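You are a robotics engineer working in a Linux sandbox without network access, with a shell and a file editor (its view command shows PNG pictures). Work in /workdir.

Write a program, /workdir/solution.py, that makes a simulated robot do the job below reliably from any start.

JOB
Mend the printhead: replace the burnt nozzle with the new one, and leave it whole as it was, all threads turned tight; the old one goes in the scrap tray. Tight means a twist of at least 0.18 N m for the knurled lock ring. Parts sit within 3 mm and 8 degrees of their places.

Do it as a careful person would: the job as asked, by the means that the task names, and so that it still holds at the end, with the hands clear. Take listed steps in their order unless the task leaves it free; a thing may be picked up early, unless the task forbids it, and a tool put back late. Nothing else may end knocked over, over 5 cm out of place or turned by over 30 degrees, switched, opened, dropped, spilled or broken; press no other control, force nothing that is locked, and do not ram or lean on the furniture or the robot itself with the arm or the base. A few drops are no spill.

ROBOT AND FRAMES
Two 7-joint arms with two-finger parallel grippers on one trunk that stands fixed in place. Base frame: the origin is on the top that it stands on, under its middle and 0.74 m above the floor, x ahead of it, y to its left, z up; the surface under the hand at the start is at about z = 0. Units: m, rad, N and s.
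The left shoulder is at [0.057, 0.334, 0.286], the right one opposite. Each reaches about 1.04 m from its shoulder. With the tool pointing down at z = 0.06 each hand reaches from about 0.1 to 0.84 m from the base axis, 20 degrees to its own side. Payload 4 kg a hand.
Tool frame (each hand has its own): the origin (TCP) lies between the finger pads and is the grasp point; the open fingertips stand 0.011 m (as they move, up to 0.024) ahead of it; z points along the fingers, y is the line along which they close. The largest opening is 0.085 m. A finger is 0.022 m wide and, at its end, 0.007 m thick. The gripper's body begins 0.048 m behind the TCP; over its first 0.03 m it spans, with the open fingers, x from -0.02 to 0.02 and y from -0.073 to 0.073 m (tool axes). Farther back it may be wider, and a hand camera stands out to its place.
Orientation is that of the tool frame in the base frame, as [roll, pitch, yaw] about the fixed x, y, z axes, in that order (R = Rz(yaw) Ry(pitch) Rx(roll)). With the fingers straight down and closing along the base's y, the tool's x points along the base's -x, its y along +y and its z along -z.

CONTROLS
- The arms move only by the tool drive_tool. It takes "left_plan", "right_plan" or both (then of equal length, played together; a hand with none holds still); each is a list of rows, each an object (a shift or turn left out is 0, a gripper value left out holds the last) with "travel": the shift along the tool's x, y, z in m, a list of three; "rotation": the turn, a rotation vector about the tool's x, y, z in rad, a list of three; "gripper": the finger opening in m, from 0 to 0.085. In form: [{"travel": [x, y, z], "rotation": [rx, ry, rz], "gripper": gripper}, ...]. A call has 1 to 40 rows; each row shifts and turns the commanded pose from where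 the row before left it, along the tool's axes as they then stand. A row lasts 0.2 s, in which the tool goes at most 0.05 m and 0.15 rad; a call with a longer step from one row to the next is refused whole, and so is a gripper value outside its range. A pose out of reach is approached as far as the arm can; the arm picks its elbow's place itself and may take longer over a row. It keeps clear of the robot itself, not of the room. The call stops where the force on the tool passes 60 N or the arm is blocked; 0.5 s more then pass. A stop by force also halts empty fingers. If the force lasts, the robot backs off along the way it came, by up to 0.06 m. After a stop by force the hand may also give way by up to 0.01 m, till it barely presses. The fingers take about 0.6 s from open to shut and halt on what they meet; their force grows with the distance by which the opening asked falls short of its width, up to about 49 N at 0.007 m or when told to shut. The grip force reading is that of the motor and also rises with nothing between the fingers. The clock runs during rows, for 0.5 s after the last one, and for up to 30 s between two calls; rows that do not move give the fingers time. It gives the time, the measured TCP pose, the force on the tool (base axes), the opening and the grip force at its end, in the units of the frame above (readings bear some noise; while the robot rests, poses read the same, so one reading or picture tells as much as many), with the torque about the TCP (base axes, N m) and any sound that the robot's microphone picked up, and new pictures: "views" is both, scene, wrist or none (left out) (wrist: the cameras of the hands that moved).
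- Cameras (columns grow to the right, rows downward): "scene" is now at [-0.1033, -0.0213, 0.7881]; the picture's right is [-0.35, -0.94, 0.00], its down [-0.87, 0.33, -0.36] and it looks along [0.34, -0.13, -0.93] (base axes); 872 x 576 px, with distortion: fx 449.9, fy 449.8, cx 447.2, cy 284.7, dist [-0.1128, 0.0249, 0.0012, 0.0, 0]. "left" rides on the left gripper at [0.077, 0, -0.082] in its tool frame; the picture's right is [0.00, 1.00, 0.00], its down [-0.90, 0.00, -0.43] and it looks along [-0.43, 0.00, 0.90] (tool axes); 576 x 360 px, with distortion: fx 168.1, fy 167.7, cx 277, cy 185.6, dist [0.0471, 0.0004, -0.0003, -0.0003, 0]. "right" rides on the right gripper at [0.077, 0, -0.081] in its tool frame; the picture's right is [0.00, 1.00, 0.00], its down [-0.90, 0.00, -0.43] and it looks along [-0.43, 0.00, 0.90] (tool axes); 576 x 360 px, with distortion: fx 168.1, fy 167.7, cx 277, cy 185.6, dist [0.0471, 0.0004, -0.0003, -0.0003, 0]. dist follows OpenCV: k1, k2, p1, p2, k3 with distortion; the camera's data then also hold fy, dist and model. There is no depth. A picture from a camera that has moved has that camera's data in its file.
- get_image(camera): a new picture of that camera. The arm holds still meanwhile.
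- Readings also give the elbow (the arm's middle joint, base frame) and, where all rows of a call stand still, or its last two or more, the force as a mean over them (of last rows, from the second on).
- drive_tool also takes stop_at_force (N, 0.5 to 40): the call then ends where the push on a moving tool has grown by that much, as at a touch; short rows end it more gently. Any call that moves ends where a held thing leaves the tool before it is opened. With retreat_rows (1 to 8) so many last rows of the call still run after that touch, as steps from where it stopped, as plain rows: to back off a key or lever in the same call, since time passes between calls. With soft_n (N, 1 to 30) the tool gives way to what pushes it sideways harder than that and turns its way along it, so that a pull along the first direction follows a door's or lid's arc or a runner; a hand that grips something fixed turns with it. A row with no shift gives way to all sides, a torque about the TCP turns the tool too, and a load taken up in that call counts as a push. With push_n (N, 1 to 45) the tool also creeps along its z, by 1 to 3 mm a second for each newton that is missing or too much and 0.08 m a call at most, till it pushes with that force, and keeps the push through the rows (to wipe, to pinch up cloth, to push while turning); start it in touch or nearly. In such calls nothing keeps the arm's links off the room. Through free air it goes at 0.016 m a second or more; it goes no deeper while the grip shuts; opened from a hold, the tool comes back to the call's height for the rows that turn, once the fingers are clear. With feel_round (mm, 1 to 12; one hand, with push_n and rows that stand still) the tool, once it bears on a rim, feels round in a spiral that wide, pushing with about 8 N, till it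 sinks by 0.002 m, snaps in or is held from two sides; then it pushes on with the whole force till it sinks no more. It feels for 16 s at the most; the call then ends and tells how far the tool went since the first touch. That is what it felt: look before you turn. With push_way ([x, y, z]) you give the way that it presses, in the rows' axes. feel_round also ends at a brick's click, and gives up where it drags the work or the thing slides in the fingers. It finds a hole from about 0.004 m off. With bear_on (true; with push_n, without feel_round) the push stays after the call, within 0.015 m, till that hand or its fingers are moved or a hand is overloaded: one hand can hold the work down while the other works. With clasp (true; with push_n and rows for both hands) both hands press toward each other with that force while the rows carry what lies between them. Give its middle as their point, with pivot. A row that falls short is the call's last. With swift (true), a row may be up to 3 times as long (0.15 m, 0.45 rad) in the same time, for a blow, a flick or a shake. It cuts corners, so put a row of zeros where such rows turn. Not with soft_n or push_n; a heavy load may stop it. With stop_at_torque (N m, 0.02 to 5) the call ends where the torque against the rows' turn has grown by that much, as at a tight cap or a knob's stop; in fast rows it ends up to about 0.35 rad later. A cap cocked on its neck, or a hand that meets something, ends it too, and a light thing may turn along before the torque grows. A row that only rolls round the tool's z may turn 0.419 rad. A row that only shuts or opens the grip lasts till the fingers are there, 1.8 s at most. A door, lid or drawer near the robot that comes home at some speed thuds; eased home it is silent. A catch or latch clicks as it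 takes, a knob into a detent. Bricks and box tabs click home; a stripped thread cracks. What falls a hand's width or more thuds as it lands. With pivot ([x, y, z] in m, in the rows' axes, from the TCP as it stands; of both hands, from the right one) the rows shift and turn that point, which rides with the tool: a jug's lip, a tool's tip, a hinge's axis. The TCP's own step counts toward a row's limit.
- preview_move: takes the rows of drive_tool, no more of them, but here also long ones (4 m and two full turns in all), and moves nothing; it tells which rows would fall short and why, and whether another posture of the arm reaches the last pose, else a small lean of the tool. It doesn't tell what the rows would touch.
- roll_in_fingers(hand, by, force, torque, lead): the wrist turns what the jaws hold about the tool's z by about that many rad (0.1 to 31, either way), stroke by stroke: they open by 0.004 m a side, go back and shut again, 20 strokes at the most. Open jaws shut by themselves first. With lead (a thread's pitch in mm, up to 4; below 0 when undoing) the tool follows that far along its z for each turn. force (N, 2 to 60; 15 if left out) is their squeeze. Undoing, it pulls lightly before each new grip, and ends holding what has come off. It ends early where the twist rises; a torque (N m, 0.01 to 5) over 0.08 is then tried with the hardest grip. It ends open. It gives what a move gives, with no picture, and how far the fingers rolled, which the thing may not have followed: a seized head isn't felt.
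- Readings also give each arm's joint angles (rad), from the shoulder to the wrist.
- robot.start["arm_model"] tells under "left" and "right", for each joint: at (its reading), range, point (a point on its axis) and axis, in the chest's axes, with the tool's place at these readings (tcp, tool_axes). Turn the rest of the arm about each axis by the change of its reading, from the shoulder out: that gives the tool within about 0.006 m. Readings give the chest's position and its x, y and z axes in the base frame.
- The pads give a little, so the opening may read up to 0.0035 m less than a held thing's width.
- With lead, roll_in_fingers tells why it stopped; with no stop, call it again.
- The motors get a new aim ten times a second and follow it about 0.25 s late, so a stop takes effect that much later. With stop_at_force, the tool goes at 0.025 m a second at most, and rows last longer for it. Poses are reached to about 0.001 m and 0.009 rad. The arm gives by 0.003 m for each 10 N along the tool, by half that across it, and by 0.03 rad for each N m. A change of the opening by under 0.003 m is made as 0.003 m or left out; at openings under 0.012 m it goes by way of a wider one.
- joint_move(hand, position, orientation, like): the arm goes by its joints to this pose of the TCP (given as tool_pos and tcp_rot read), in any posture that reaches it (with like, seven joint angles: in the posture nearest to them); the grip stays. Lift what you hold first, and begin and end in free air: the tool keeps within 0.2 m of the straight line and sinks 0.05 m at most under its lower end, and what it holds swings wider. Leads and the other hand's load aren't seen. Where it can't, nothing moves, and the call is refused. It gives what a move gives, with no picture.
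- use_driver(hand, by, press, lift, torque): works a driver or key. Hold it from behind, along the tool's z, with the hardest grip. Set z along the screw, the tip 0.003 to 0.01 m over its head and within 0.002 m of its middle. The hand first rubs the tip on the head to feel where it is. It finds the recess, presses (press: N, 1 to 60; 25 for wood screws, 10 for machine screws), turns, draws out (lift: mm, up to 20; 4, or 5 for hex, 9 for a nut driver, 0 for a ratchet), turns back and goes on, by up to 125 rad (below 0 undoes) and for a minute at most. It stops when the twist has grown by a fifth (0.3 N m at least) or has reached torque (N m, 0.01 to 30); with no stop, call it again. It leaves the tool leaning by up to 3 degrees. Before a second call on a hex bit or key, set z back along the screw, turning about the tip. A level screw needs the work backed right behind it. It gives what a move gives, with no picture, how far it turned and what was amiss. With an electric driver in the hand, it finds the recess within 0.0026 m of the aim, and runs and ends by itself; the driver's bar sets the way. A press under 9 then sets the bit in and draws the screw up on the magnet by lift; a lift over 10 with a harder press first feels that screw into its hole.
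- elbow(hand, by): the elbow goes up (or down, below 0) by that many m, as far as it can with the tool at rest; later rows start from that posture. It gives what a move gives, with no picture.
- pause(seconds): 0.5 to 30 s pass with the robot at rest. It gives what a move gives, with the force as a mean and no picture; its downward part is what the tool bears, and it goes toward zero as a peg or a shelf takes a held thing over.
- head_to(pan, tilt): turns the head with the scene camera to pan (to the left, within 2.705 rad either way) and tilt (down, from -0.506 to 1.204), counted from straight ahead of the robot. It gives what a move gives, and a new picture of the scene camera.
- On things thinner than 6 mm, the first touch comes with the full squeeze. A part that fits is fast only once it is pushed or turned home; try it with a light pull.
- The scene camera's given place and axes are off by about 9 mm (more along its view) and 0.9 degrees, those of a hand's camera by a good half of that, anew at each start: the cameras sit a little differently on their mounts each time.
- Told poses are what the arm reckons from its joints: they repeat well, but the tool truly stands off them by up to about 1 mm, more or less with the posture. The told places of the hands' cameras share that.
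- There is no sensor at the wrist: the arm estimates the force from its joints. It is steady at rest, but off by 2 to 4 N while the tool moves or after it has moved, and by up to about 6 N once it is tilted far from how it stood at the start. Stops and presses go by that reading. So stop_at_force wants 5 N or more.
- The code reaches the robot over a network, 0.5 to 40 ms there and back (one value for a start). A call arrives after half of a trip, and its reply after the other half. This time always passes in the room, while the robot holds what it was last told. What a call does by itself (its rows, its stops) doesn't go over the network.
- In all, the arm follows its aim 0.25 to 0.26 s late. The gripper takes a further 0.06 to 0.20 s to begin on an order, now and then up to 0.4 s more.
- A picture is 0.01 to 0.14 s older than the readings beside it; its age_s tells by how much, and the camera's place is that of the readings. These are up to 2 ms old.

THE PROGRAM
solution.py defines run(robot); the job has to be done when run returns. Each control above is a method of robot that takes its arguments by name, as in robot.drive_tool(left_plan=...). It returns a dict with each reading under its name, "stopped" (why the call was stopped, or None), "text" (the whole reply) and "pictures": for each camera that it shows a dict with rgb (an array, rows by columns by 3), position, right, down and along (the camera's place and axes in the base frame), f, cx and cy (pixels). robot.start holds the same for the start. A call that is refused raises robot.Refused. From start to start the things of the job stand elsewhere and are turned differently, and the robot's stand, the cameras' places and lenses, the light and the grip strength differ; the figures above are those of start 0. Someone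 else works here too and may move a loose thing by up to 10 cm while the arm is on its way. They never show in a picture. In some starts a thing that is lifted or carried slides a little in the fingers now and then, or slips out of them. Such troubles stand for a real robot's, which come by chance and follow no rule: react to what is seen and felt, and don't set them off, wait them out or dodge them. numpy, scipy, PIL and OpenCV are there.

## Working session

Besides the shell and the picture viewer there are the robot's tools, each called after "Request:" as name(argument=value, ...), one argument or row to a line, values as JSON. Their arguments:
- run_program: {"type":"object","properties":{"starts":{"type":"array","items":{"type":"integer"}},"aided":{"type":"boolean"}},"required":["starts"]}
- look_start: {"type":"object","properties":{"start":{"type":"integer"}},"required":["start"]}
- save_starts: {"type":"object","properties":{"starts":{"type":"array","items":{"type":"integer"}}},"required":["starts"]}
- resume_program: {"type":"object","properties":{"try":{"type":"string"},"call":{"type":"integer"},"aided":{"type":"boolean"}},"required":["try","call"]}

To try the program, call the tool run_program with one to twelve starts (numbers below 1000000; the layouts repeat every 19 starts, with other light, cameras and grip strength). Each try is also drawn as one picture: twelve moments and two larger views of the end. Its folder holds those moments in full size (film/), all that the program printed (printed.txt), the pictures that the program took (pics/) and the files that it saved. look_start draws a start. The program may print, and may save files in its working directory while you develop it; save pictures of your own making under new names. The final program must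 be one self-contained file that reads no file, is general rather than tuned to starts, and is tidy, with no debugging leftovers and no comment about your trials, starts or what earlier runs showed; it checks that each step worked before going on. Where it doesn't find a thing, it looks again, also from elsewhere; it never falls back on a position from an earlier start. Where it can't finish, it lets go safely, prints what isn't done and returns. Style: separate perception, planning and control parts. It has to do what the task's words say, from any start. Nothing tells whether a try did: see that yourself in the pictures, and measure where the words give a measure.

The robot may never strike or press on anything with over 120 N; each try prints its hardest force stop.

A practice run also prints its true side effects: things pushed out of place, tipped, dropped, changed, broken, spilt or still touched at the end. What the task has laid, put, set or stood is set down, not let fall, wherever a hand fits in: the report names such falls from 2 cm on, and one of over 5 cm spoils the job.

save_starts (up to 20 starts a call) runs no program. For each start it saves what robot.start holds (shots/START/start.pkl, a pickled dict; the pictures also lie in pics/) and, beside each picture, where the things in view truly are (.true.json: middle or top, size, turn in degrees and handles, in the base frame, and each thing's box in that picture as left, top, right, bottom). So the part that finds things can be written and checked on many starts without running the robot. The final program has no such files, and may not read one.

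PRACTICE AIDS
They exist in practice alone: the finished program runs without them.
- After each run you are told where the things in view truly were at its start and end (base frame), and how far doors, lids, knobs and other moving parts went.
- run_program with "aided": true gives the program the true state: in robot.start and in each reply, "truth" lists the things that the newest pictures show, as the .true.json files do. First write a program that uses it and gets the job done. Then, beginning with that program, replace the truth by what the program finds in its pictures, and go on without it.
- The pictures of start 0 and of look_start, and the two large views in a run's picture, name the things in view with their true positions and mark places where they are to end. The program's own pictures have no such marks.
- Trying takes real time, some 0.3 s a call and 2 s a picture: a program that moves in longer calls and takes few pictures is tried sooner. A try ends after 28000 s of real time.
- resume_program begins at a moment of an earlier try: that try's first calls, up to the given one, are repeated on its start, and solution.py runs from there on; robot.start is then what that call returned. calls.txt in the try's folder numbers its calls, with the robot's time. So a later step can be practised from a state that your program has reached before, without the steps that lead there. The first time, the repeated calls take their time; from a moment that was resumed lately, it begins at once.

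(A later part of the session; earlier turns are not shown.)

```bash
cd /workdir && sed -n 1,480p solution.py
```

```text
"""Replace the burnt nozzle of the printhead.

The fan duct is pulled off and the lock ring unscrewed, the burnt nozzle is laid
in the scrap tray, the new one is put in the socket, and ring and duct go back on.

Parts of this file: geometry, what the things look like, perception (pictures in,
poses out), planning (poses in, paths out), control (the robot's calls), handling
(finding, taking and placing a part) and the job.
"""
import contextlib
import copy
import itertools
import math
from dataclasses import dataclass, field, replace
from functools import cache, partial

import cv2
import numpy as np
from scipy.optimize import least_squares
from scipy.spatial.transform import Rotation

HANDS = ("left", "right")


class Trouble(Exception):
    """A step did not work."""


SETBACKS = (Trouble, ValueError, cv2.error)     # the last two: a fit that fails on a poor picture


# ============================================================================
# Geometry
# ============================================================================

UP = np.array([0.0, 0.0, 1.0])
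FINGERS_DOWN = np.diag([-1.0, 1.0, -1.0])
UPRIGHT, LYING, UPSIDE_DOWN = range(3)


def vec(*values):
    return np.array(values, float)


def norm(v):
    return float(np.linalg.norm(v))


def unit(v):
    return v / (np.linalg.norm(v, axis=-1, keepdims=True) + 1e-12)


def wrap(angle):
    return (angle + np.pi) % (2 * np.pi) - np.pi


def ramp(values, zero, one):
    return np.clip((values - zero) / (one - zero), 0, 1)


def turn(rotation_vector):
    return Rotation.from_rotvec(rotation_vector).as_matrix()


def turn_vector(matrix):
    return Rotation.from_matrix(matrix).as_rotvec()


def about_z(angle):
    return turn(vec(0, 0, angle))


def about_y(angle):
    return turn(vec(0, angle, 0))


def angle_between(a, b):
    return math.atan2(norm(np.cross(a, b)), float(a @ b))


def swing(a, b):
    """The shortest turn from direction a to direction b, as a rotation vector."""
    normal = np.cross(a, b)
    if norm(normal) < 1e-9:
        normal = np.cross(a, vec(0.6, 0.8, 0.0))
    return unit(normal) * angle_between(a, b)


@dataclass
class Pose:
    """A frame: its origin p and its axes R (columns)."""
    p: np.ndarray
    R: np.ndarray = field(default_factory=lambda: np.eye(3))

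    @property
    def axis(self):
        return self.R[:, 2]

    @property
    def tilt(self):
        return angle_between(self.axis, UP)

    @property
    def heading(self):
        """Which way its axis leans."""
        return math.atan2(self.axis[1], self.axis[0])

    @property
    def yaw(self):
        """How far it is turned about the vertical."""
        return math.atan2(self.R[1, 0], self.R[0, 0])

    @property
    def stance(self):
        return round(self.tilt / (np.pi / 2))

    def __matmul__(self, other):
        return Pose(self.p + self.R @ other.p, self.R @ other.R)

    def inverse(self):
        return Pose(-self.R.T @ self.p, self.R.T)

    def apply(self, points):
        return np.asarray(points) @ self.R.T + self.p

    def shifted(self, shift):
        return Pose(self.p + shift, self.R)

    def spun(self, angle):
        return Pose(self.p, self.R @ about_z(angle))


def hand_pose(position, yaw, lean=0.0):
    """Fingers down, turned by yaw and leant about their closing line."""
    return Pose(np.asarray(position, float), about_z(yaw) @ FINGERS_DOWN @ about_y(lean))


@dataclass
class Box:
    pose: Pose
    half: np.ndarray

    def distance(self, points):
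        excess = np.abs((points - self.pose.p) @ self.pose.R) - self.half
        return np.linalg.norm(np.maximum(excess, 0), axis=-1) + np.minimum(excess.max(-1), 0)


@dataclass
class Cylinder:
    """From its pose's origin along its axis."""
    pose: Pose
    radius: float
    length: float

    def distance(self, points):
        local = (points - self.pose.p) @ self.pose.R
        excess = np.stack([np.hypot(local[..., 0], local[..., 1]) - self.radius,
                           np.abs(local[..., 2] - self.length / 2) - self.length / 2], -1)
        return np.linalg.norm(np.maximum(excess, 0), axis=-1) + np.minimum(excess.max(-1), 0)


def block(pose, low, high):
    """The box between two corners given in a frame."""
    low, high = np.asarray(low, float), np.asarray(high, float)
    return Box(Pose(pose.apply((low + high) / 2), pose.R), (high - low) / 2)


# ============================================================================
# The things of the job
# ============================================================================


def circle(radius, z, count):
    angles = np.arange(count) * 2 * np.pi / count
    return np.stack([radius * np.cos(angles), radius * np.sin(angles), np.full(count, z)], 1)


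def rectangle(half_x, half_y, z, count=6):
    steps = np.linspace(-1, 1, count)
    return np.array([(x * half_x, y * half_y, z) for x in steps for y in steps if max(abs(x), abs(y)) == 1])


def upright_box(half_x, half_y, height, x=0.0, y=0.0):
    return Box(Pose(vec(x, y, height / 2)), vec(half_x, half_y, height / 2))


@dataclass(frozen=True, eq=False)
class Part:
    """A round part. Its frame lies in the middle of its foot, with z along its axis."""
    name: str
    colour: str
    profile: tuple       # the stretches (z0, r0, z1, r1) that show in its colour
    width: float         # where it is gripped
    reach: float         # the fingertips stay this far above its foot
    seat: float          # the height of its foot on the printhead
    depth: float         # how far it goes up till it is well clear of the printhead
    lying_tilt: float = np.pi / 2
    bores: tuple = ()    # of a hollow part: the radii of the hole in its top and of the mouth at its foot

    @property
    def length(self):
        return self.profile[-1][2]

    @property
    def radius(self):
        return max(stretch[3] for stretch in self.profile)

    @property
    def centre(self):
        return UP * self.length / 2

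    @property
    def middle(self):
        """The middle of what shows in its colour."""
        return UP * (self.profile[0][0] + self.length) / 2

    @property
    def reversal(self):
        """The pose that takes the same room end for end."""
        return Pose(2 * self.middle, about_y(np.pi))

    def is_ready(self, pose):
        """Whether it can go to its goal from this pose. A hollow part has to be stood upright first."""
        return pose.tilt < 0.2 or not self.bores

    def hulls(self):
        return [np.vstack([circle(r0, z0, 20), circle(r1, z1, 20)]) for z0, r0, z1, r1 in self.profile]

    def points(self):
        """Points on its outside, down to its foot."""
        return np.vstack([*self.hulls(), np.zeros(3)])

    def body(self, pose):
        return Cylinder(pose, self.radius, self.length)

    def resting(self, place, stance=UPRIGHT, heading=0.0):
        """Its pose on the table, with its middle over a place."""
        R = about_z(heading) @ about_y((0.0, self.lying_tilt, np.pi)[stance])
        lowest = 0.0 if stance == UPRIGHT else (np.vstack(self.hulls()) @ R.T)[:, 2].min()
        return Pose(vec(*(place - R @ self.middle)[:2], -lowest), R)


@dataclass(frozen=True, eq=False)
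class Fixture:
    """A thing that stands on the table. Its frame lies on the table, with x along its long side.

    It is known either as a box of one colour or by probes: points at which a picture shows given colours."""
    name: str
    solids: tuple        # the room that it takes
    colour: str = ""
    size: tuple = ()
    probes: tuple = ()
    yaws: tuple = (0.0, np.pi)

    @property
    def middle(self):
        return UP * self.size[2] / 2

    def hulls(self):
        return [np.vstack([rectangle(self.size[0] / 2, self.size[1] / 2, z, 2) for z in (0, self.size[2])])]

    def bodies(self, pose):
        return [replace(solid, pose=pose @ solid.pose) for solid in self.solids]

    def points(self, pose):
        """Points that fill the room that it takes."""
        lattice = np.array(list(itertools.product(np.linspace(-1, 1, 5), repeat=3)))
        return np.vstack([box.pose.apply(lattice * (box.half + 0.003)) for box in self.bodies(pose)])


NOZZLE = dict(profile=((0.018, 0.007, 0.023, 0.0085), (0.023, 0.006, 0.038, 0.006), (0.038, 0.004, 0.045, 0.001)),
              width=0.012, reach=0.0245, seat=0.0745, depth=0.034, lying_tilt=math.radians(98))
NEW = Part("new nozzle", "gold", **NOZZLE)
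BURNT = Part("burnt nozzle", "brown", **NOZZLE)
RING = Part("lock ring", "red", ((0, 0.015, 0.013, 0.015),), width=0.03, reach=0.002, seat=0.0875, depth=0.044,
            bores=(0.0065, 0.011))
DUCT = Part("fan duct", "orange", ((0, 0.023, 0.042, 0.023),), width=0.046, reach=0.0175, seat=0.066, depth=0.072,
            bores=(0.009, 0.0187))
DUCT_TOP = DUCT.seat + DUCT.length
DUCT_MARKS = 12

PRINTHEAD = Fixture(
    "printhead", (upright_box(0.065, 0.045, 0.008), upright_box(0.045, 0.027, 0.066),
                  Cylinder(Pose(np.zeros(3)), 0.01, 0.094)),
    probes=(("blue", rectangle(0.058, 0.038, 0.006)), ("wood", rectangle(0.075, 0.055, 0.0)),
            ("orange", circle(0.02, DUCT_TOP - 0.002, 12))))
TRAY = Fixture(
    "scrap tray", (upright_box(0.06, 0.045, 0.004), *(upright_box(0.002, 0.045, 0.025, x=x) for x in (-0.058, 0.058)),
                   *(upright_box(0.06, 0.002, 0.025, y=y) for y in (-0.043, 0.043))),
    colour="gold", size=(0.12, 0.09, 0.025))
HOLDER = Fixture("nozzle holder", (upright_box(0.032, 0.025, 0.028),), colour="teal", size=(0.064, 0.05, 0.028))
SHEET = Pose(np.zeros(3), turn(vec(-0.47, 0, 0)))


def on_sheet(xs, zs):
    return SHEET.apply([(x, 0, z) for x in xs for z in zs])


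# The leaflet leans back, and is known by its lower edge and by the colours of its lower row of drawings.
LEAFLET = Fixture(
    "leaflet", (block(SHEET, (-0.214, -0.004, 0), (0.214, 0.03, 0.3)), upright_box(0.21, 0.06, 0.15, y=0.14)),
    probes=(("grey", on_sheet(np.linspace(-0.2, 0.2, 17), [0.01])),
            ("wood", np.array([(x, -0.012, 0) for x in np.linspace(-0.2, 0.2, 17)])),
            ("blue", on_sheet((0.083, 0.097, 0.175, 0.189), np.linspace(0.033, 0.101, 4))),
            ("orange", np.vstack([on_sheet((0.126, 0.146), (0.057, 0.077)),
                                  on_sheet((-0.008, 0.008), (0.097, 0.117)), on_sheet([-0.135], (0.083, 0.097))]))),
    yaws=(-2.7, -0.4))


# ============================================================================
# Perception
# ============================================================================


def disc(size):
    return cv2.getStructuringElement(cv2.MORPH_ELLIPSE, (size, size))


@dataclass
class Camera:
    """A pinhole camera. Its pose's axes are the picture's right, its down and the view."""
    pose: Pose
    focal: np.ndarray
    centre: np.ndarray

    def project(self, points):
        local = (points - self.pose.p) @ self.pose.R
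        return local[..., :2] / np.maximum(local[..., 2:], 0.005) * self.focal + self.centre

    def onto_level(self, pixels, height):
        flat = (np.asarray(pixels) - self.centre) / self.focal
        rays = np.concatenate([flat, np.ones_like(flat[..., :1])], -1) @ self.pose.R.T
        return self.pose.p + rays * (height - self.pose.p[2]) / np.minimum(rays[..., 2:], -1e-3)

    def remounted(self, correction):
        return Camera(self.pose @ correction, self.focal, self.centre)


class Picture:
    """An undistorted picture, and how far each of its pixels is of each colour.

    Colours are taken against that of the table, which removes the light's cast and strength."""

    def __init__(self, data):
        axes = np.stack([data["right"], data["down"], data["along"]], 1)
        self.camera = Camera(Pose(np.array(data["position"]), Rotation.from_matrix(axes).as_matrix()),
                             vec(data["f"], data.get("fy", data["f"])), vec(data["cx"], data["cy"]))
        (fx, fy), (cx, cy) = self.camera.focal, self.camera.centre
        matrix = np.array([[fx, 0, cx], [0, fy, cy], [0, 0, 1]])
        rgb = np.asarray(data["rgb"], np.float32)
        self.size = rgb.shape[1::-1]
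        maps = cv2.initUndistortRectifyMap(matrix, np.array(data.get("dist", np.zeros(5))), None, matrix,
                                           self.size, cv2.CV_32FC1)
        undistorted = cv2.GaussianBlur(cv2.remap(rgb, *maps, cv2.INTER_LINEAR), (0, 0), 0.5)
        self._classify((undistorted + 4) / (self._table_colour(rgb) + 4))

    @staticmethod
    def _table_colour(rgb):
        pixels = rgb[::4, ::4].reshape(-1, 3)
        r, g, b = pixels.T
        wooden = (r > 30) & (r < 252) & (g > 0.66 * r) & (g < 1.08 * r) & (b > 0.42 * g) & (b < 0.84 * g)
        return np.median(pixels[wooden], 0) if wooden.mean() > 0.03 else np.float32(255)

    def _classify(self, rgb):
        redness, yellowness = np.log(rgb[..., 0] / rgb[..., 1]), np.log(rgb[..., 1] / rgb[..., 2])
        self.brightness = rgb.max(-1)
        seen = ramp(self.brightness, 0.12, 0.22)
        plain = ramp(np.abs(redness), 0.4, 0.2)
        wood = seen * ramp(np.abs(redness), 0.3, 0.15) * ramp(yellowness, -0.3, -0.18) * ramp(yellowness, 0.5, 0.2)
        grey = plain * ramp(yellowness, -0.1, -0.22) * ramp(yellowness, -0.65, -0.5)
        dark = ramp(self.brightness, 0.5, 0.33) * ramp(np.abs(redness), 0.6, 0.4)
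        brown = dark * ramp(cv2.GaussianBlur(redness, (0, 0), 1.0), 0.04, 0.12)
        self.hidden = self._reaching_the_border(dark - brown > 0.4)
        brown = cv2.morphologyEx(brown * ramp(yellowness, 1.6, 1.0), cv2.MORPH_OPEN, np.ones((3, 3)))
        brown = np.maximum(brown, cv2.dilate(brown, disc(15)) * dark * ramp(self.brightness, 0.3, 0.2) * ~self.hidden)
        gold = seen * ramp(yellowness, 0.2, 0.5) * ramp(redness, 0.6, 0.42) * ramp(redness, -0.3, -0.15)
        gleam = ramp(cv2.morphologyEx(self.brightness, cv2.MORPH_TOPHAT, disc(9)), 0.12, 0.3)
        gold = np.maximum(gold, cv2.dilate(gold, disc(9)) * gleam * ramp(self.brightness, 1.05, 1.25))
        gold = cv2.morphologyEx(gold, cv2.MORPH_CLOSE, disc(5))
        self.colours = {
            "wood": np.minimum(wood, 1 - np.maximum(gold, dark)),
            "grey": grey * ramp(self.brightness, 0.4, 0.6),
            "steel": plain * ramp(yellowness, -0.05, -0.35),
            "brown": brown,
            "gold": gold,
            "orange": seen * ramp(redness - 0.25 * yellowness.clip(-0.4, 1), 0.15, 0.4) * ramp(redness, 1.3, 1.0),
            "red": seen * ramp(redness, 0.2, 0.55) * ramp(yellowness - 0.2 * redness, 0.2, -0.05),
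            "teal": seen * ramp(redness, -0.3, -0.6) * ramp(yellowness, -0.6, -0.48),
            "blue": seen * ramp(redness, -0.22, -0.4) * ramp(yellowness, -0.48, -0.62),
        }

    @staticmethod
    def _reaching_the_border(mask):
        """The gripper, which hides what is behind it, is dark and reaches the picture's border."""
        labels = cv2.connectedComponents(mask.astype(np.uint8))[1]
        border = np.unique(np.r_[labels[0], labels[-1], labels[:, 0], labels[:, -1]])
        return cv2.dilate(np.isin(labels, border[border > 0]).astype(np.uint8), np.ones((3, 3))) > 0

    def without(self, colour, clouds):
        """The picture with a colour blanked out where these sets of points show."""
        blank = np.zeros(self.hidden.shape, np.uint8)
        for points in clouds:
            points = points[(points - self.camera.pose.p) @ self.camera.pose.axis > 0.01]
            if len(points) > 2:
                cv2.fillConvexPoly(blank, cv2.convexHull(self.camera.project(points).astype(np.int32)), 1)
        picture = copy.copy(self)
        picture.colours = {**self.colours, colour: self.colours[colour] * (1 - blank)}
        picture.hidden = self.hidden | (blank > 0) & (self.colours[colour] > 0.2)
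        return picture

    def sample(self, layer, points):
        """A layer's values where the points show; zero outside the picture."""
        pixels = self.camera.project(points).astype(np.float32)
        return cv2.remap(np.asarray(layer, np.float32), pixels.reshape(len(pixels), -1, 2).clip(-9, 9999), None,
                         cv2.INTER_LINEAR).reshape(pixels.shape[:-1])


# ---- Outlines ---------------------------------------------------------------

def coverage(outlines, pixels, softness):
    """How far each pixel lies within the convex hulls of these sets of picture points."""
    depth = np.full(len(pixels), -np.inf)
    for outline in outlines:
        hull = outline[cv2.convexHull(outline.astype(np.float32), returnPoints=False)[:, 0]]
        inward = unit((np.roll(hull, -1, 0) - hull)[:, ::-1] * (-1, 1))
        depth = np.maximum(depth, (pixels @ inward.T - (hull * inward).sum(1)).min(1))
    return 0.5 + 0.5 * np.tanh(depth / (2 * softness))


class Patch:
    """The pixels of one picture round the place where a thing is thought to be."""

    def __init__(self, picture, thing, centre, margin):
        self.camera, self.hulls = picture.camera, thing.hulls()
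        spread = np.linalg.norm(np.vstack(self.hulls) - thing.middle, axis=1).max() + margin
        corners = self.camera.project(centre + circle(1.1 * spread, 0, 12) @ self.camera.pose.R.T)
        low, high = np.clip([corners.min(0), corners.max(0)], 0, picture.size).astype(int)
        self.stride = max(1, int((high - low).max()) // 45)
        window = np.s_[low[1]:high[1]:self.stride, low[0]:high[0]:self.stride]
        self.pixels = np.mgrid[window][::-1].reshape(2, -1).T.astype(float)
        self.shown = picture.colours[thing.colour][window].ravel()
        telling = (self.shown + picture.colours["wood"][window].ravel()).clip(0.3, 1)
        self.weights = telling * np.maximum(~picture.hidden[window].ravel(), self.shown)

    def drawn(self, pose):
        outlines = [self.camera.project(pose.apply(hull)) for hull in self.hulls]
        return coverage(outlines, self.pixels, 0.45 * self.stride)

    def misfit(self, pose):
        return self.weights * (self.drawn(pose) - self.shown)

    def overlap(self, pose):
        drawn = self.drawn(pose)
        return vec(self.weights @ np.minimum(drawn, self.shown), self.weights @ np.maximum(drawn, self.shown),
                   drawn.sum())


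@dataclass
class Sighting:
    pose: Pose
    agreement: float     # the share of outline and colour that coincide


SLIDE = np.eye(6)[:2]
SLIDE_AND_TURN = np.eye(6)[[0, 1, 5]]
ANY_WAY = np.eye(6)


def fit_outline(thing, pictures, guess, freedoms, margin=0.008):
    """Move the thing's outline onto its colour. Freedoms are rows of (shift, turn) in base axes."""
    centre = guess.apply(thing.middle)
    patches = [patch for patch in (Patch(p, thing, centre, margin) for p in pictures) if len(patch.pixels)]
    if not patches:
        return Sighting(guess, 0.0)

    def moved(amounts):
        motion = amounts @ freedoms
        R = turn(motion[3:] * 0.05) @ guess.R
        return Pose(centre + motion[:3] * 0.001 - R @ thing.middle, R)
```

```bash
cd /workdir && sed -n 481,1000p solution.py
```

```text
    def misfit(amounts):
        return np.concatenate([*(patch.misfit(moved(amounts)) for patch in patches), 0.05 * amounts])

    def slopes(amounts):
        here = misfit(amounts)
        return np.stack([(misfit(amounts + step) - here) / 0.05 for step in 0.05 * np.eye(len(amounts))], 1)

    pose = moved(least_squares(misfit, np.zeros(len(freedoms)), slopes, x_scale=2.0, ftol=1e-4, max_nfev=25).x)
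    both, either, drawn = sum(patch.overlap(pose) for patch in patches)
    return Sighting(pose, both / max(either, 0.5 * drawn, 1e-6))


def best_of(sightings):
    return max(sightings, key=lambda sighting: sighting.agreement)


def blobs(picture, thing):
    """The middles of patches of the thing's colour and size, likeliest first."""
    mask = (picture.colours[thing.colour] > 0.5).astype(np.uint8)
    _, _, stats, centres = cv2.connectedComponentsWithStats(mask)
    camera, points, found = picture.camera, np.vstack(thing.hulls()) - thing.middle, []
    for area, pixel in zip(stats[1:, cv2.CC_STAT_AREA], centres[1:]):
        if area >= 6:
            outline = camera.project(camera.onto_level(pixel, thing.middle[2]) + points).astype(np.float32)
            size = area / max(cv2.contourArea(cv2.convexHull(outline)), 1e-3)
            if 0.15 < size < 7:
                found.append((abs(math.log(size)), pixel))
    return [pixel for _, pixel in sorted(found, key=lambda entry: entry[0])]


def triangulate(cameras, pixels):
    rays = [unit(camera.onto_level(pixel, -1.0) - camera.pose.p) for camera, pixel in zip(cameras, pixels)]
    across = [np.eye(3) - np.outer(ray, ray) for ray in rays]
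    return np.linalg.lstsq(sum(across), sum(a @ camera.pose.p for a, camera in zip(across, cameras)), rcond=None)[0]


def meeting_points(part, pictures, near):
    """The points that show the part's colour in several pictures: first those seen in all, and near a place."""
    seen = [(picture.camera, pixel) for picture in pictures for pixel in blobs(picture, part)[:5]]
    found = []
    for (one, first), (other, second) in itertools.combinations(seen, 2):
        point = triangulate((one, other), (first, second))
        support = [camera for camera, pixel in seen if norm(camera.project(point) - pixel) < 7]
        if one is not other and len(support) > 1 and -0.01 < point[2] < 0.15:
            found.append((norm(point - near) - 0.1 * len(support), point))
    points = []
    for _, point in sorted(found, key=lambda entry: entry[0]):
        if all(norm(point - other) > 0.015 for other in points):
            points.append(point)
    return points


def looks_like_top(part, picture, face):
    """Above zero if this end of a hollow part is its top, and below if it is its dark, wide mouth."""
    if part is DUCT:
        return 1 if find_marks(picture, face) else -1
    hole, mouth = part.bores
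    within, rim = (picture.sample(picture.brightness, face.apply(circle(radius, 0, 48)))
                   for radius in ((hole + mouth) / 2, (mouth + part.radius) / 2))
    return np.percentile(within, 20) / (np.median(rim) + 1e-3) - 0.8


def right_way_round(part, pictures, pose):
    """Above zero if the part's ends are as the pose has them, and below if they are the other way round."""
    evidence = 0.0
    for picture, (end, sign) in itertools.product(pictures, ((pose, -1), (pose @ part.reversal, 1))):
        if part.bores:
            facing = unit(end.p - picture.camera.pose.p) @ end.axis
            evidence += sign * facing * looks_like_top(part, picture, end) if facing > 0.2 else 0
        else:
            stem = end.apply(np.linspace(0.003, 0.013, 8)[:, None] * UP)
            evidence -= sign * picture.sample(picture.colours["steel"], stem).mean()
    return evidence


def find_pose(part, pictures, place):
    """The part's pose, however it stands or lies, with its middle near a place."""
    turns = [np.eye(3)] + [about_z(k * np.pi / 6) @ about_y(part.lying_tilt) for k in range(12)]
    upright, *lying = [Pose(place - R @ part.middle, R) for R in turns]
    patches = [Patch(picture, part, place, 0.004) for picture in pictures]
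    lying.sort(key=lambda pose: sum((patch.misfit(pose) ** 2).sum() for patch in patches))
    free = best_of(fit_outline(part, pictures, guess, ANY_WAY) for guess in [upright] + lying[:3])
    if free.pose.tilt > np.pi / 4:
        ways = [free, fit_outline(part, pictures, free.pose @ part.reversal, ANY_WAY)]
        free = max(ways, key=lambda way: way.agreement + 0.06 * right_way_round(part, pictures, way.pose)
                   - (way.pose.stance == UPSIDE_DOWN))
    middle, heading = free.pose.apply(part.middle), free.pose.heading
    standing = free.pose.tilt < np.pi / 4
    if standing:
        rest = fit_outline(part, pictures, part.resting(middle), SLIDE)
    else:
        rest = fit_outline(part, pictures, part.resting(middle, LYING, heading), SLIDE_AND_TURN)
    if norm(rest.pose.apply(part.middle) - middle) < 0.0035 and rest.agreement > free.agreement - 0.1:
        found = rest
    else:
        found = Sighting(Pose(free.pose.p, about_z(heading) @ about_y(free.pose.tilt)), free.agreement)
    if standing and part.bores and right_way_round(part, pictures, found.pose) < 0:
        found.pose = found.pose @ part.reversal
    return found


# ---- Fixtures ---------------------------------------------------------------

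def probe_scores(fixture, pictures, places, yaw):
    """How well the pictures show the fixture at each place (0 to 1)."""
    scores = []
    for colour, probes in fixture.probes:
        points = places[:, None] + probes @ about_z(yaw).T
        shown = sum(p.sample(p.colours[colour], points).mean(1) for p in pictures)
        in_view = sum(p.sample(~p.hidden, points).mean(1) for p in pictures)
        scores.append(shown / np.maximum(in_view, 0.6))
    return np.prod(scores, 0) ** (1 / len(scores))


def grid(centre, reach, step):
    offsets = np.arange(-reach, reach + step / 2, step)
    return np.array([(centre[0] + x, centre[1] + y, 0) for x in offsets for y in offsets])


def find_by_probes(fixture, pictures, around, reach):
    places, yaws = grid(around, reach, 0.011), np.arange(*fixture.yaws, 0.09)
    scores = np.array([probe_scores(fixture, pictures, places, yaw) for yaw in yaws])
    yaw, place = np.unravel_index(scores.argmax(), scores.shape)
    places, yaws = grid(places[place], 0.016, 0.002), yaws[yaw] + np.linspace(-0.12, 0.12, 17)
    scores = np.array([probe_scores(fixture, pictures, places, yaw) for yaw in yaws])
    weights = np.maximum(scores - 0.93 * scores.max(), 0) + 1e-12
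    pose = Pose(np.average(places, 0, weights.sum(0)), about_z(np.average(yaws, 0, weights.sum(1))))
    return Sighting(pose, scores.max())


def find_by_outline(fixture, pictures, around, reach):
    places = [picture.camera.onto_level(pixel, fixture.middle[2]) - fixture.middle
              for picture in pictures for pixel in blobs(picture, fixture)[:2]]
    places = np.array([place for place in places if np.abs(place - around)[:2].max() < reach] or [around])
    place = places[np.linalg.norm(places - places[:, None], axis=2).sum(1).argmin()]
    return best_of(fit_outline(fixture, pictures, Pose(place, about_z(yaw)), SLIDE_AND_TURN, 0.015)
                   for yaw in (0.0, np.pi / 3, -np.pi / 3))


def find_fixture(fixture, pictures, around, reach, agreement=0.7):
    """The fixture's pose within reach of a place, or None."""
    sighting = (find_by_probes if fixture.probes else find_by_outline)(fixture, pictures, around, reach)
    return sighting.pose if sighting.agreement > agreement else None


# ---- The duct's marks, and the hands' cameras -------------------------------

def find_marks(picture, face):
    """The pose of the wheel of dark marks on the duct's top, in a plane and near its origin, or None."""
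    wheel = np.vstack([circle(radius, 0, 6 * DUCT_MARKS) for radius in (0.0135, 0.015, 0.0165)])
    wave = np.exp(1j * DUCT_MARKS * np.arctan2(wheel[:, 1], wheel[:, 0])) / len(wheel)
    darkness, middle = -np.log(picture.brightness + 0.1), np.zeros(3)
    for reach, step in ((0.006, 0.0006), (0.0006, 0.00005)):
        places = grid(middle, reach, step)
        response = picture.sample(darkness, face.apply(places[:, None] + wheel)) @ wave
        best = np.abs(response).argmax()
        middle = places[best]
    if abs(response[best]) < 0.07:
        return None
    return face @ Pose(middle, about_z(np.angle(response[best]) / DUCT_MARKS))


def with_duct_turn(picture, pose, known, marks_yaw):
    """The upright duct's pose with its turn: that which its marks allow and lies nearest to the last known."""
    marks = find_marks(picture, Pose(pose.apply(UP * DUCT.length)))
    change = wrap((marks.yaw - marks_yaw - known.yaw) * DUCT_MARKS) / DUCT_MARKS if marks else 0.0
    return Pose(pose.p, about_z(known.yaw + change))


def calibrate(cameras, pixels, around):
    """From told cameras and the pixels of the duct's top: their true mount, the printhead's axis and the error."""
    def mount(x):
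        return Pose(x[:3] * 0.004, turn(x[3:6] * 0.007))

    def errors(x):
        places = [camera.remounted(mount(x)).onto_level(pixel, DUCT_TOP) for camera, pixel in zip(cameras, pixels)]
        return np.r_[x[:6], (np.array(places) - around)[:, :2].ravel() * 1000 - np.tile(x[6:], len(places))]

    weights = np.r_[np.ones(6), np.full(2 * len(cameras), 3.0)]
    x = least_squares(lambda x: weights * errors(x), np.zeros(8)).x
    return mount(x), vec(*(around[:2] + x[6:] / 1000), 0), np.abs(errors(x)[6:]).max() / 1000


# ============================================================================
# Planning
# ============================================================================

TABLE = block(Pose(np.zeros(3)), (-2, -2, -1), (2, 2, 0))
MAST = [Cylinder(Pose(vec(0, 0, 0)), 0.047, 0.06),
        block(Pose(np.zeros(3)), (-0.12, -0.028, 0.06), (0.073, 0.028, 0.11)),
        Cylinder(Pose(vec(-0.042, 0, 0.1)), 0.024, 0.8)]
LENS = vec(0.077, 0, -0.082)

HEADROOM = 0.052         # the hand travels over any loose part, also one that is not where it was seen
APPROACH = 0.04          # the last stretch to a grasp is this long and straight
SWEEP = 0.06             # the length of a stroke that brings a part out of a tight place
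CRAMPED = 0.17           # nearer to the trunk than this, the arms have few ways to take a part
PLAY = 0.02              # by this much the open fingers are wider than the part between them


def tips_ahead(opening):
    """How far the fingertips stand ahead of the TCP at this opening."""
    link = 0.05715
    return 0.024 - link + math.sqrt(link ** 2 - (opening / 2 - 0.0062) ** 2)


def hand_spheres(opening):
    """Spheres (x, y, z, radius in the tool frame) that fill fingers, gripper and camera."""
    tip, half = tips_ahead(opening), opening / 2
    spheres = []
    for side in (-1, 1):
        for back, x in itertools.product((0.0035, 0.011, 0.019, 0.027), (-0.0075, 0.0, 0.0075)):
            spheres.append((x, side * (half + 0.0035), tip - back, 0.0037))
        for x in (-0.01, 0.01):
            spheres.append((x, side * (half + 0.0035), tip - 0.001, 0.0014))
        for x in (-0.004, 0.004):
            spheres.append((x, side * (half + 0.007), tip - 0.022, 0.007))
        spheres.append((0, side * (half + 0.010), tip - 0.036, 0.013))
        spheres.append((0, side * (half + 0.014), tip - 0.052, 0.017))
        spheres.append((0, side * (half / 2 + 0.031), -0.066, 0.021))
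        spheres.append((0, side * (half / 4 + 0.042), -0.088, 0.021))
        spheres.append((0.058, side * 0.024, -0.175, 0.025))
    spheres += [(0, 0, z, 0.045) for z in (-0.105, -0.14, -0.18, -0.22, -0.265, -0.31)]
    spheres += [(0.08, 0, -0.092, 0.023), (0.055, 0, -0.11, 0.02)]
    return np.array(spheres)


def clearance(centres, radii, obstacles):
    """The least gap between spheres (..., n, 3) and obstacles, for each set of spheres."""
    gap = np.full(centres.shape[:-2], np.inf)
    for obstacle in obstacles:
        gap = np.minimum(gap, (obstacle.distance(centres) - radii).min(-1))
    return gap


@dataclass
class Spheres:
    centres: np.ndarray
    radii: np.ndarray

    def distance(self, points):
        apart = np.linalg.norm(points[..., None, :] - self.centres, axis=-1)
        return (apart - self.radii).min(-1)


class ArmModel:
    """Kinematics of one arm. Plans use the posture in which the elbow is highest."""

    MARGINS = vec(0.05, 0.15, 0.1, 0.06, 0.7, 0.08, 0.3)
    LEAST_BENDS = vec(0.4, 0.3)      # of elbow and wrist
    STEPS = vec(0.045, 0.045, 0.045, 0.05, 0.08, 0.08, 0.11)     # the most that each joint turns in a row

    def __init__(self, model, chest):
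        self.model, self.chest = model, np.array(chest)
        tool, joints, axes = self.forward(np.zeros(7))
        self.signs = np.sign(axes.sum(1))
        self.low, self.high = np.sort(np.array(model["range"]).T * self.signs, 0) + [self.MARGINS, -self.MARGINS]
        self.low[[3, 5]] = self.LEAST_BENDS
        self.shoulder = vec(*joints[0, :2], joints[1, 2])
        self.upper, self.fore, self.wrist = np.diff([*joints[[1, 3, 5], 2], tool.p[2]])
        self.tool_at_zero = tool.R
        self.pillar = Cylinder(Pose(self.shoulder * (1, 1, 0)), 0.064, self.shoulder[2] + 0.05)
        self.rest = self.outward(self.shoulder + vec(0.32, 0.06 * np.sign(self.shoulder[1]), 0.04))

    def forward(self, angles):
        """The tool's pose, and a point and the axis of each joint."""
        frame, joints, axes = Pose(self.chest), [], []
        for angle, at, point, axis in zip(angles, *(self.model[k] for k in ("at", "point", "axis"))):
            point, axis = np.array(point), unit(np.array(axis))
            joints.append(frame.apply(point))
            axes.append(frame.R @ axis)
            R = turn(axis * (angle - at))
            frame = frame @ Pose(point - R @ point, R)
        tool = frame @ Pose(np.array(self.model["tcp"]), np.array(self.model["tool_axes"]).T)
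        return tool, np.array(joints), np.array(axes)

    def solve(self, poses):
        """For many poses: the joint angles (about z and y in turn), elbows, wrists, and whether it is in reach."""
        orientations = np.array([pose.R for pose in poses])
        wrists = np.array([pose.p for pose in poses]) - self.wrist * orientations[:, :, 2]
        line = wrists - self.shoulder
        span = np.linalg.norm(line, axis=1, keepdims=True)
        ahead = (self.upper ** 2 - self.fore ** 2 + span ** 2) / (2 * span)
        aside = np.sqrt(np.maximum(self.upper ** 2 - ahead ** 2, 1e-6))
        line = line / span
        elbows = self.shoulder + ahead * line + aside * unit(UP - line[:, 2:] * line)
        upper, fore = unit(elbows - self.shoulder), unit(wrists - elbows)
        hinge = unit(np.cross(upper, fore))
        heading = np.arctan2(-hinge[:, 0], hinge[:, 1])
        raised = np.arctan2(upper[:, 0] * np.cos(heading) + upper[:, 1] * np.sin(heading), upper[:, 2])
        bend = np.arccos(np.clip((upper * fore).sum(1), -1, 1))
        m = np.stack([np.cross(hinge, fore), hinge, fore], 1) @ orientations @ self.tool_at_zero.T
        angles = np.stack([heading, raised, 0 * bend, bend, np.arctan2(m[:, 1, 2], m[:, 0, 2]),
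                           np.arccos(np.clip(m[:, 2, 2], -1, 1)), np.arctan2(m[:, 2, 1], -m[:, 2, 0])], 1)
        return angles, elbows, wrists, ((angles > self.low) & (angles < self.high)).all(1)

    def poses(self, angles):
        """The tool's poses at joint angles such as solve gives."""
        upper = Rotation.from_euler("ZY", angles[:, :2])
        fore = upper * Rotation.from_rotvec(angles[:, 3:4] * (0, 1, 0))
        hand = fore * Rotation.from_euler("ZYZ", angles[:, 4:])
        places = self.shoulder + self.upper * upper.apply(UP) + self.fore * fore.apply(UP) + self.wrist * hand.apply(UP)
        return [Pose(p, R @ self.tool_at_zero) for p, R in zip(places, hand.as_matrix())]

    def posture(self, pose):
        """The joints' readings at a pose."""
        return self.solve([pose])[0][0] * self.signs

    def twist(self, pose):
        return -self.solve([pose])[0][0, 6]

    def link_spheres(self, elbows, wrists):
        steps = np.linspace(0, 1, 6)[None, 1:, None]
        upper = self.shoulder + steps * (elbows - self.shoulder)[:, None]
        fore = elbows[:, None] + steps * (wrists - elbows)[:, None]
        return np.concatenate([upper, fore], 1), np.full(10, 0.052)

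    def resting_bodies(self):
        """The arm at rest, as obstacles for the other one."""
        _, elbows, wrists, _ = self.solve([self.rest])
        links, radii = self.link_spheres(elbows, wrists)
        hand = hand_spheres(0.085)
        hand = np.vstack([hand[hand[:, 3] > 0.015], (0, 0, -0.01, 0.04)])
        centres = np.vstack([links[0], self.rest.apply(hand[:, :3])])
        return [self.pillar, Spheres(centres, np.r_[radii, hand[:, 3]] + 0.01)]

    def outward(self, position, twist=0.0):
        """Fingers down with the last joint at `twist` from the middle of its range."""
        line = position - self.shoulder
        return hand_pose(position, math.atan2(line[1], line[0]) + np.pi + twist)


class Planner:
    """Finds clear poses and paths for one arm among the given obstacles."""

    def __init__(self, arm, obstacles, opening, load=None, shunned=()):
        self.arm, self.obstacles, self.shunned = arm, obstacles, shunned
        self.spheres = hand_spheres(opening)
        if load is not None:
            self.spheres = np.vstack([self.spheres, load])

    def gaps(self, poses):
        """The gap that hand and arm leave at each pose."""
        _, elbows, wrists, _ = self.arm.solve(poses)
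        hand = np.array([pose.apply(self.spheres[:, :3]) for pose in poses])
        return np.minimum(clearance(hand, self.spheres[:, 3], self.obstacles + [self.arm.pillar]),
                          clearance(*self.arm.link_spheres(elbows, wrists), self.obstacles))

    def room(self, poses):
        """The same, but -1 at poses out of reach."""
        in_reach, room = self.arm.solve(poses)[3], np.full(len(poses), -1.0)
        if in_reach.any():
            room[in_reach] = self.gaps(list(itertools.compress(poses, in_reach)))
        return room

    def lowest(self, pose):
        """The height of the hand's lowest point."""
        return pose.p[2] + (self.spheres[:, :3] @ pose.R[2] - self.spheres[:, 3]).min()

    def distrust(self, pose):
        """A cost that grows each time that a pose like this one leads to trouble."""
        mishaps = sum(norm(pose.p - bad.p) < 0.05 and np.trace(pose.R.T @ bad.R) > 2.6 for bad in self.shunned)
        return (0.0, 0.5, 1.5, np.inf)[min(mishaps, 3)]

    def path(self, start, goal, margin=0.015):
        """The plainest clear way: up, across by the joints, and down. None if there is none."""
        if self.room([goal])[0] < -0.002:
            return None
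        ends = self.gaps([start, goal])
        floor = HEADROOM + max(end.p[2] - self.lowest(end) for end in (start, goal))
        lowest = 0.0 if norm((goal.p - start.p)[:2]) < 0.03 else floor
        best, best_gap = None, 0.0
        for height, bends, skew in self._ways((lowest, floor + 0.04, 0.16, 0.2, 0.25, 0.31)):
            first, last = self._raised(start, height), self._raised(goal, height)
            across = self._across(first, last, bends, skew)
            sags = min(pose.p[2] for pose in across) < min(first.p[2], last.p[2]) - 0.005
            if bends.any() and (sags or not self.arm.solve(across)[3].all()):
                continue
            poses = straight(start, first, 0.02) + across + straight(last, goal, 0.02)
            places, gaps = np.array([pose.p for pose in poses]), self.gaps(poses)
            gone, to_go = (np.linalg.norm(places - end.p, axis=1) for end in (start, goal))
            if (gaps > np.minimum(np.minimum(ends[0] + 0.2 * gone, ends[1] + 0.2 * to_go), margin) - 0.002).all():
                return poses
            # A hand that sets out hemmed in only has to come free by and by.
            least_gap = (gaps - np.minimum(ends[0] - 0.003 + 0.1 * gone, 0)).min()
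            if least_gap > best_gap:
                best, best_gap = poses, least_gap
        return best

    @staticmethod
    def _ways(heights):
        """(height, how the joints bend aside on the way across, how late they do): plain ones, then random ones."""
        for height, (shoulder, elbow) in itertools.product(heights, ((0, 0), (-0.1, 0), (0.1, -0.35), (-0.2, 0.2))):
            yield height, vec(0, shoulder, 0, elbow, 0, -shoulder - elbow, 0), 1.0
        random = np.random.default_rng(0)
        for spread in np.linspace(0.15, 0.6, 400):
            bends = random.normal(0, spread, 7) * (0.5, 0.8, 0, 1.5, 0.7, 1, 1)
            yield random.choice(heights), bends, 2 ** random.uniform(-1.2, 1.2)

    def _raised(self, pose, height):
        """The pose brought up to a height, or as near to it as the arm can."""
        way = [pose] + straight(pose, pose.shifted(UP * max(height - pose.p[2], 0)), 0.01)
        return way[np.cumprod(self.arm.solve(way)[3][1:]).sum()]

    def _across(self, first, last, bends, skew):
        """Poses from one to the other by the joints."""
        here, there = self.arm.solve([first, last])[0]
        steps = np.linspace(0, 1, 400)[:, None]
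        angles = here + steps * (there - here) + np.sin(np.pi * steps ** skew) * bends
        rows = np.cumsum(np.abs(np.diff(angles, axis=0) / self.arm.STEPS).max(1)).astype(int)
        between = angles[1:-1][np.diff(rows) > 0]
        return (self.arm.poses(between) if len(between) else []) + [last]


def straight(start, goal, step, turn_step=0.12):
    """Poses on the straight line after start, up to goal."""
    shift, rotation = goal.p - start.p, turn_vector(start.R.T @ goal.R)
    count = math.ceil(max(norm(shift) / step, norm(rotation) / turn_step) - 1e-6)
    return [Pose(start.p + shift * k / count, start.R @ turn(rotation * k / count)) for k in range(1, count + 1)]


def load_spheres(part, hold):
    """Spheres that outline a held part, in the tool frame."""
    points = np.vstack([circle(radius, z, 8) for z in np.linspace(0.002, part.length - 0.002, 3)
                        for radius in (0.0, part.radius - 0.002)])
    return np.c_[hold.apply(np.unique(points, axis=0)), np.full(27, 0.002)]


def viewpoints(planner, target, count, ahead=0.055, margin=0.012):
    """Clear hand poses from which the camera sees the target from directions far apart."""
    slants = [np.zeros(3)] + [slant * side for slant in (0.35, 0.7) for side in circle(1, 0, 8)]
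    turns = [turn(slant) @ about_z(k * np.pi / 8) @ FINGERS_DOWN for slant in slants for k in range(16)]
    poses = [Pose(target - R @ vec(-0.005, 0, ahead), R) for R in turns]
    lenses = np.array([pose.apply(LENS) for pose in poses])
    sights = target + np.linspace(0.2, 0.9, 12)[:, None] * (lenses - target)[:, None]
    room = np.minimum(planner.room(poses), planner.room([pose.shifted(0.05 * UP) for pose in poses]))
    usable = (room > margin) & (clearance(sights, 0.0, planner.obstacles) > 0.004)
    poses = [pose for pose, good in zip(poses, usable) if good]
    directions = unit(lenses[usable] - target)
    worth = -2 * np.maximum(directions[:, 2] - 0.9, 0)
    worth -= [0.8 * angle_between(pose.axis, -UP) + 2 * planner.distrust(pose) for pose in poses]
    chosen, apart = [], np.array([0.1 * abs(planner.arm.twist(pose)) + 1 for pose in poses])
    while poses and len(chosen) < count:
        index = (apart + worth - 9 * (apart < 0.25)).argmax()
        if apart[index] < 0.25:
            break
        chosen.append(poses[index])
        apart = np.minimum(apart, np.linalg.norm(directions - directions[index], axis=1))
    return sorted(chosen, key=planner.arm.twist)


@cache
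def grasps(part):
    """(cost, the tool's pose in the part's frame), the best first. The pads lie along the part's axis."""
    ahead, found = tips_ahead(part.width), []
    pad = np.array([(x, 0, ahead - back) for x in np.linspace(-0.011, 0.011, 23) for back in np.linspace(0, 0.036, 37)])
    flange = math.sqrt(part.radius ** 2 - (part.width / 2) ** 2) or part.radius
    low, high = next((z0, z1) for z0, r0, z1, _ in part.profile if 2 * r0 == part.width)
    gripped = np.arange(low, high, 0.0005)[:, None] * UP
    for lean in np.radians((0, 15, -15, 30, -30, 45, -45, 60, -60, 80, -80, 90, -90)):
        R = FINGERS_DOWN @ about_y(lean)
        for aside in np.arange(-0.010, 0.0101, 0.002) if lean else (0.0,):
            grasp = Pose(vec(aside, 0, 0) - (ahead - 0.008) * R[:, 2], R)
            points = grasp.apply(pad)
            grasp = grasp.shifted(UP * (part.reach - points[np.abs(points[:, 0]) <= flange, 2].min()))
            x, _, z = grasp.inverse().apply(gripped).T
            contact = 0.0005 * np.sum((np.abs(x) < 0.0095) * ramp(ahead - z, 0.001, 0.005))
            if contact >= 0.003:
                cost = abs(lean) + 60 * max(0.012 - contact, 0) + 10 * abs(aside)
                found += [(cost, grasp), (cost, part.reversal @ grasp)] if part.bores else [(cost, grasp)]
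    return sorted(found, key=lambda entry: entry[0])


def spins(pose, count=24):
    return [pose.spun(k * 2 * np.pi / count) for k in range(count)]


def pose_costs(planner, poses):
    """How awkward each working pose is, with its ways out upwards and backwards; infinite where it can't be taken."""
    costs = {k: 0.0 for k, pose in enumerate(poses) if abs(pose.R[2, 1]) < 0.25 and planner.lowest(pose) > 0}
    for up, back, wanted, weight in ((0, 0, 0.01, 30), (0.05, 0, 0.02, 10), (0, APPROACH, 0.02, 10)):
        room = planner.room([poses[k].shifted(up * UP - back * poses[k].axis) for k in costs]) if costs else []
        costs = {k: costs[k] + weight * max(wanted - gap, 0) for k, gap in zip(costs, room) if gap > 0}
    twists = planner.arm.solve([poses[k] for k in costs])[0][:, 6] if costs else []
    costs = {k: costs[k] + 0.06 * abs(twist) + planner.distrust(poses[k]) for k, twist in zip(costs, twists)}
    return np.array([costs.get(k, np.inf) for k in range(len(poses))])


def choose_goal(planner, hold, goals):
    """(cost, goal): the easiest of the poses in which a part that is held so may be put down."""
    costs = pose_costs(planner, [goal @ hold.inverse() for goal in goals])
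    return min(zip(costs, goals), key=lambda entry: entry[0], default=(np.inf, None))


def choose_grasp(planner, part, pose, goals):
    """(cost, the tool's pose in the part's frame) that serves both to take the part and to put it at a goal."""
    best = (np.inf, None)
    for base, grasp in grasps(part):
        if base >= best[0]:
            break
        choices = [spun @ grasp for spun in spins(Pose(np.zeros(3)))]
        costs = base + pose_costs(planner, [pose @ choice for choice in choices])
        for k in [k for k in costs.argsort() if costs[k] < best[0]][:None if len(goals) < 12 else 1]:
            best = min(best, (costs[k] + choose_goal(planner, choices[k].inverse(), goals)[0], choices[k]),
                       key=lambda entry: entry[0])
    return best


def move_costs(planner, part, places):
    """The cost of moving the part in one grasp between any two places, each given as the poses that it allows."""
    costs = np.array([[base / 2 + pose_costs(planner, [pose @ grasp for pose in poses]).min(initial=np.inf)
                       for base, grasp in grasps(part)] for poses in places])
    return 1 + (costs[:, None] + costs).min(-1)


def first_stop(part, pose, stops, hands):
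    """The first stop on the easiest series of moves to a goal, or None. Each hand is given as (planner, goals)."""
    places = [spins(pose)] + [spins(stop, 8) for stop in stops]
    moves = np.min([move_costs(planner, part, places + [goals]) for planner, goals in hands], 0)
    remaining = np.where([part.is_ready(stop) for stop in stops], moves[1:-1, -1], np.inf)
```

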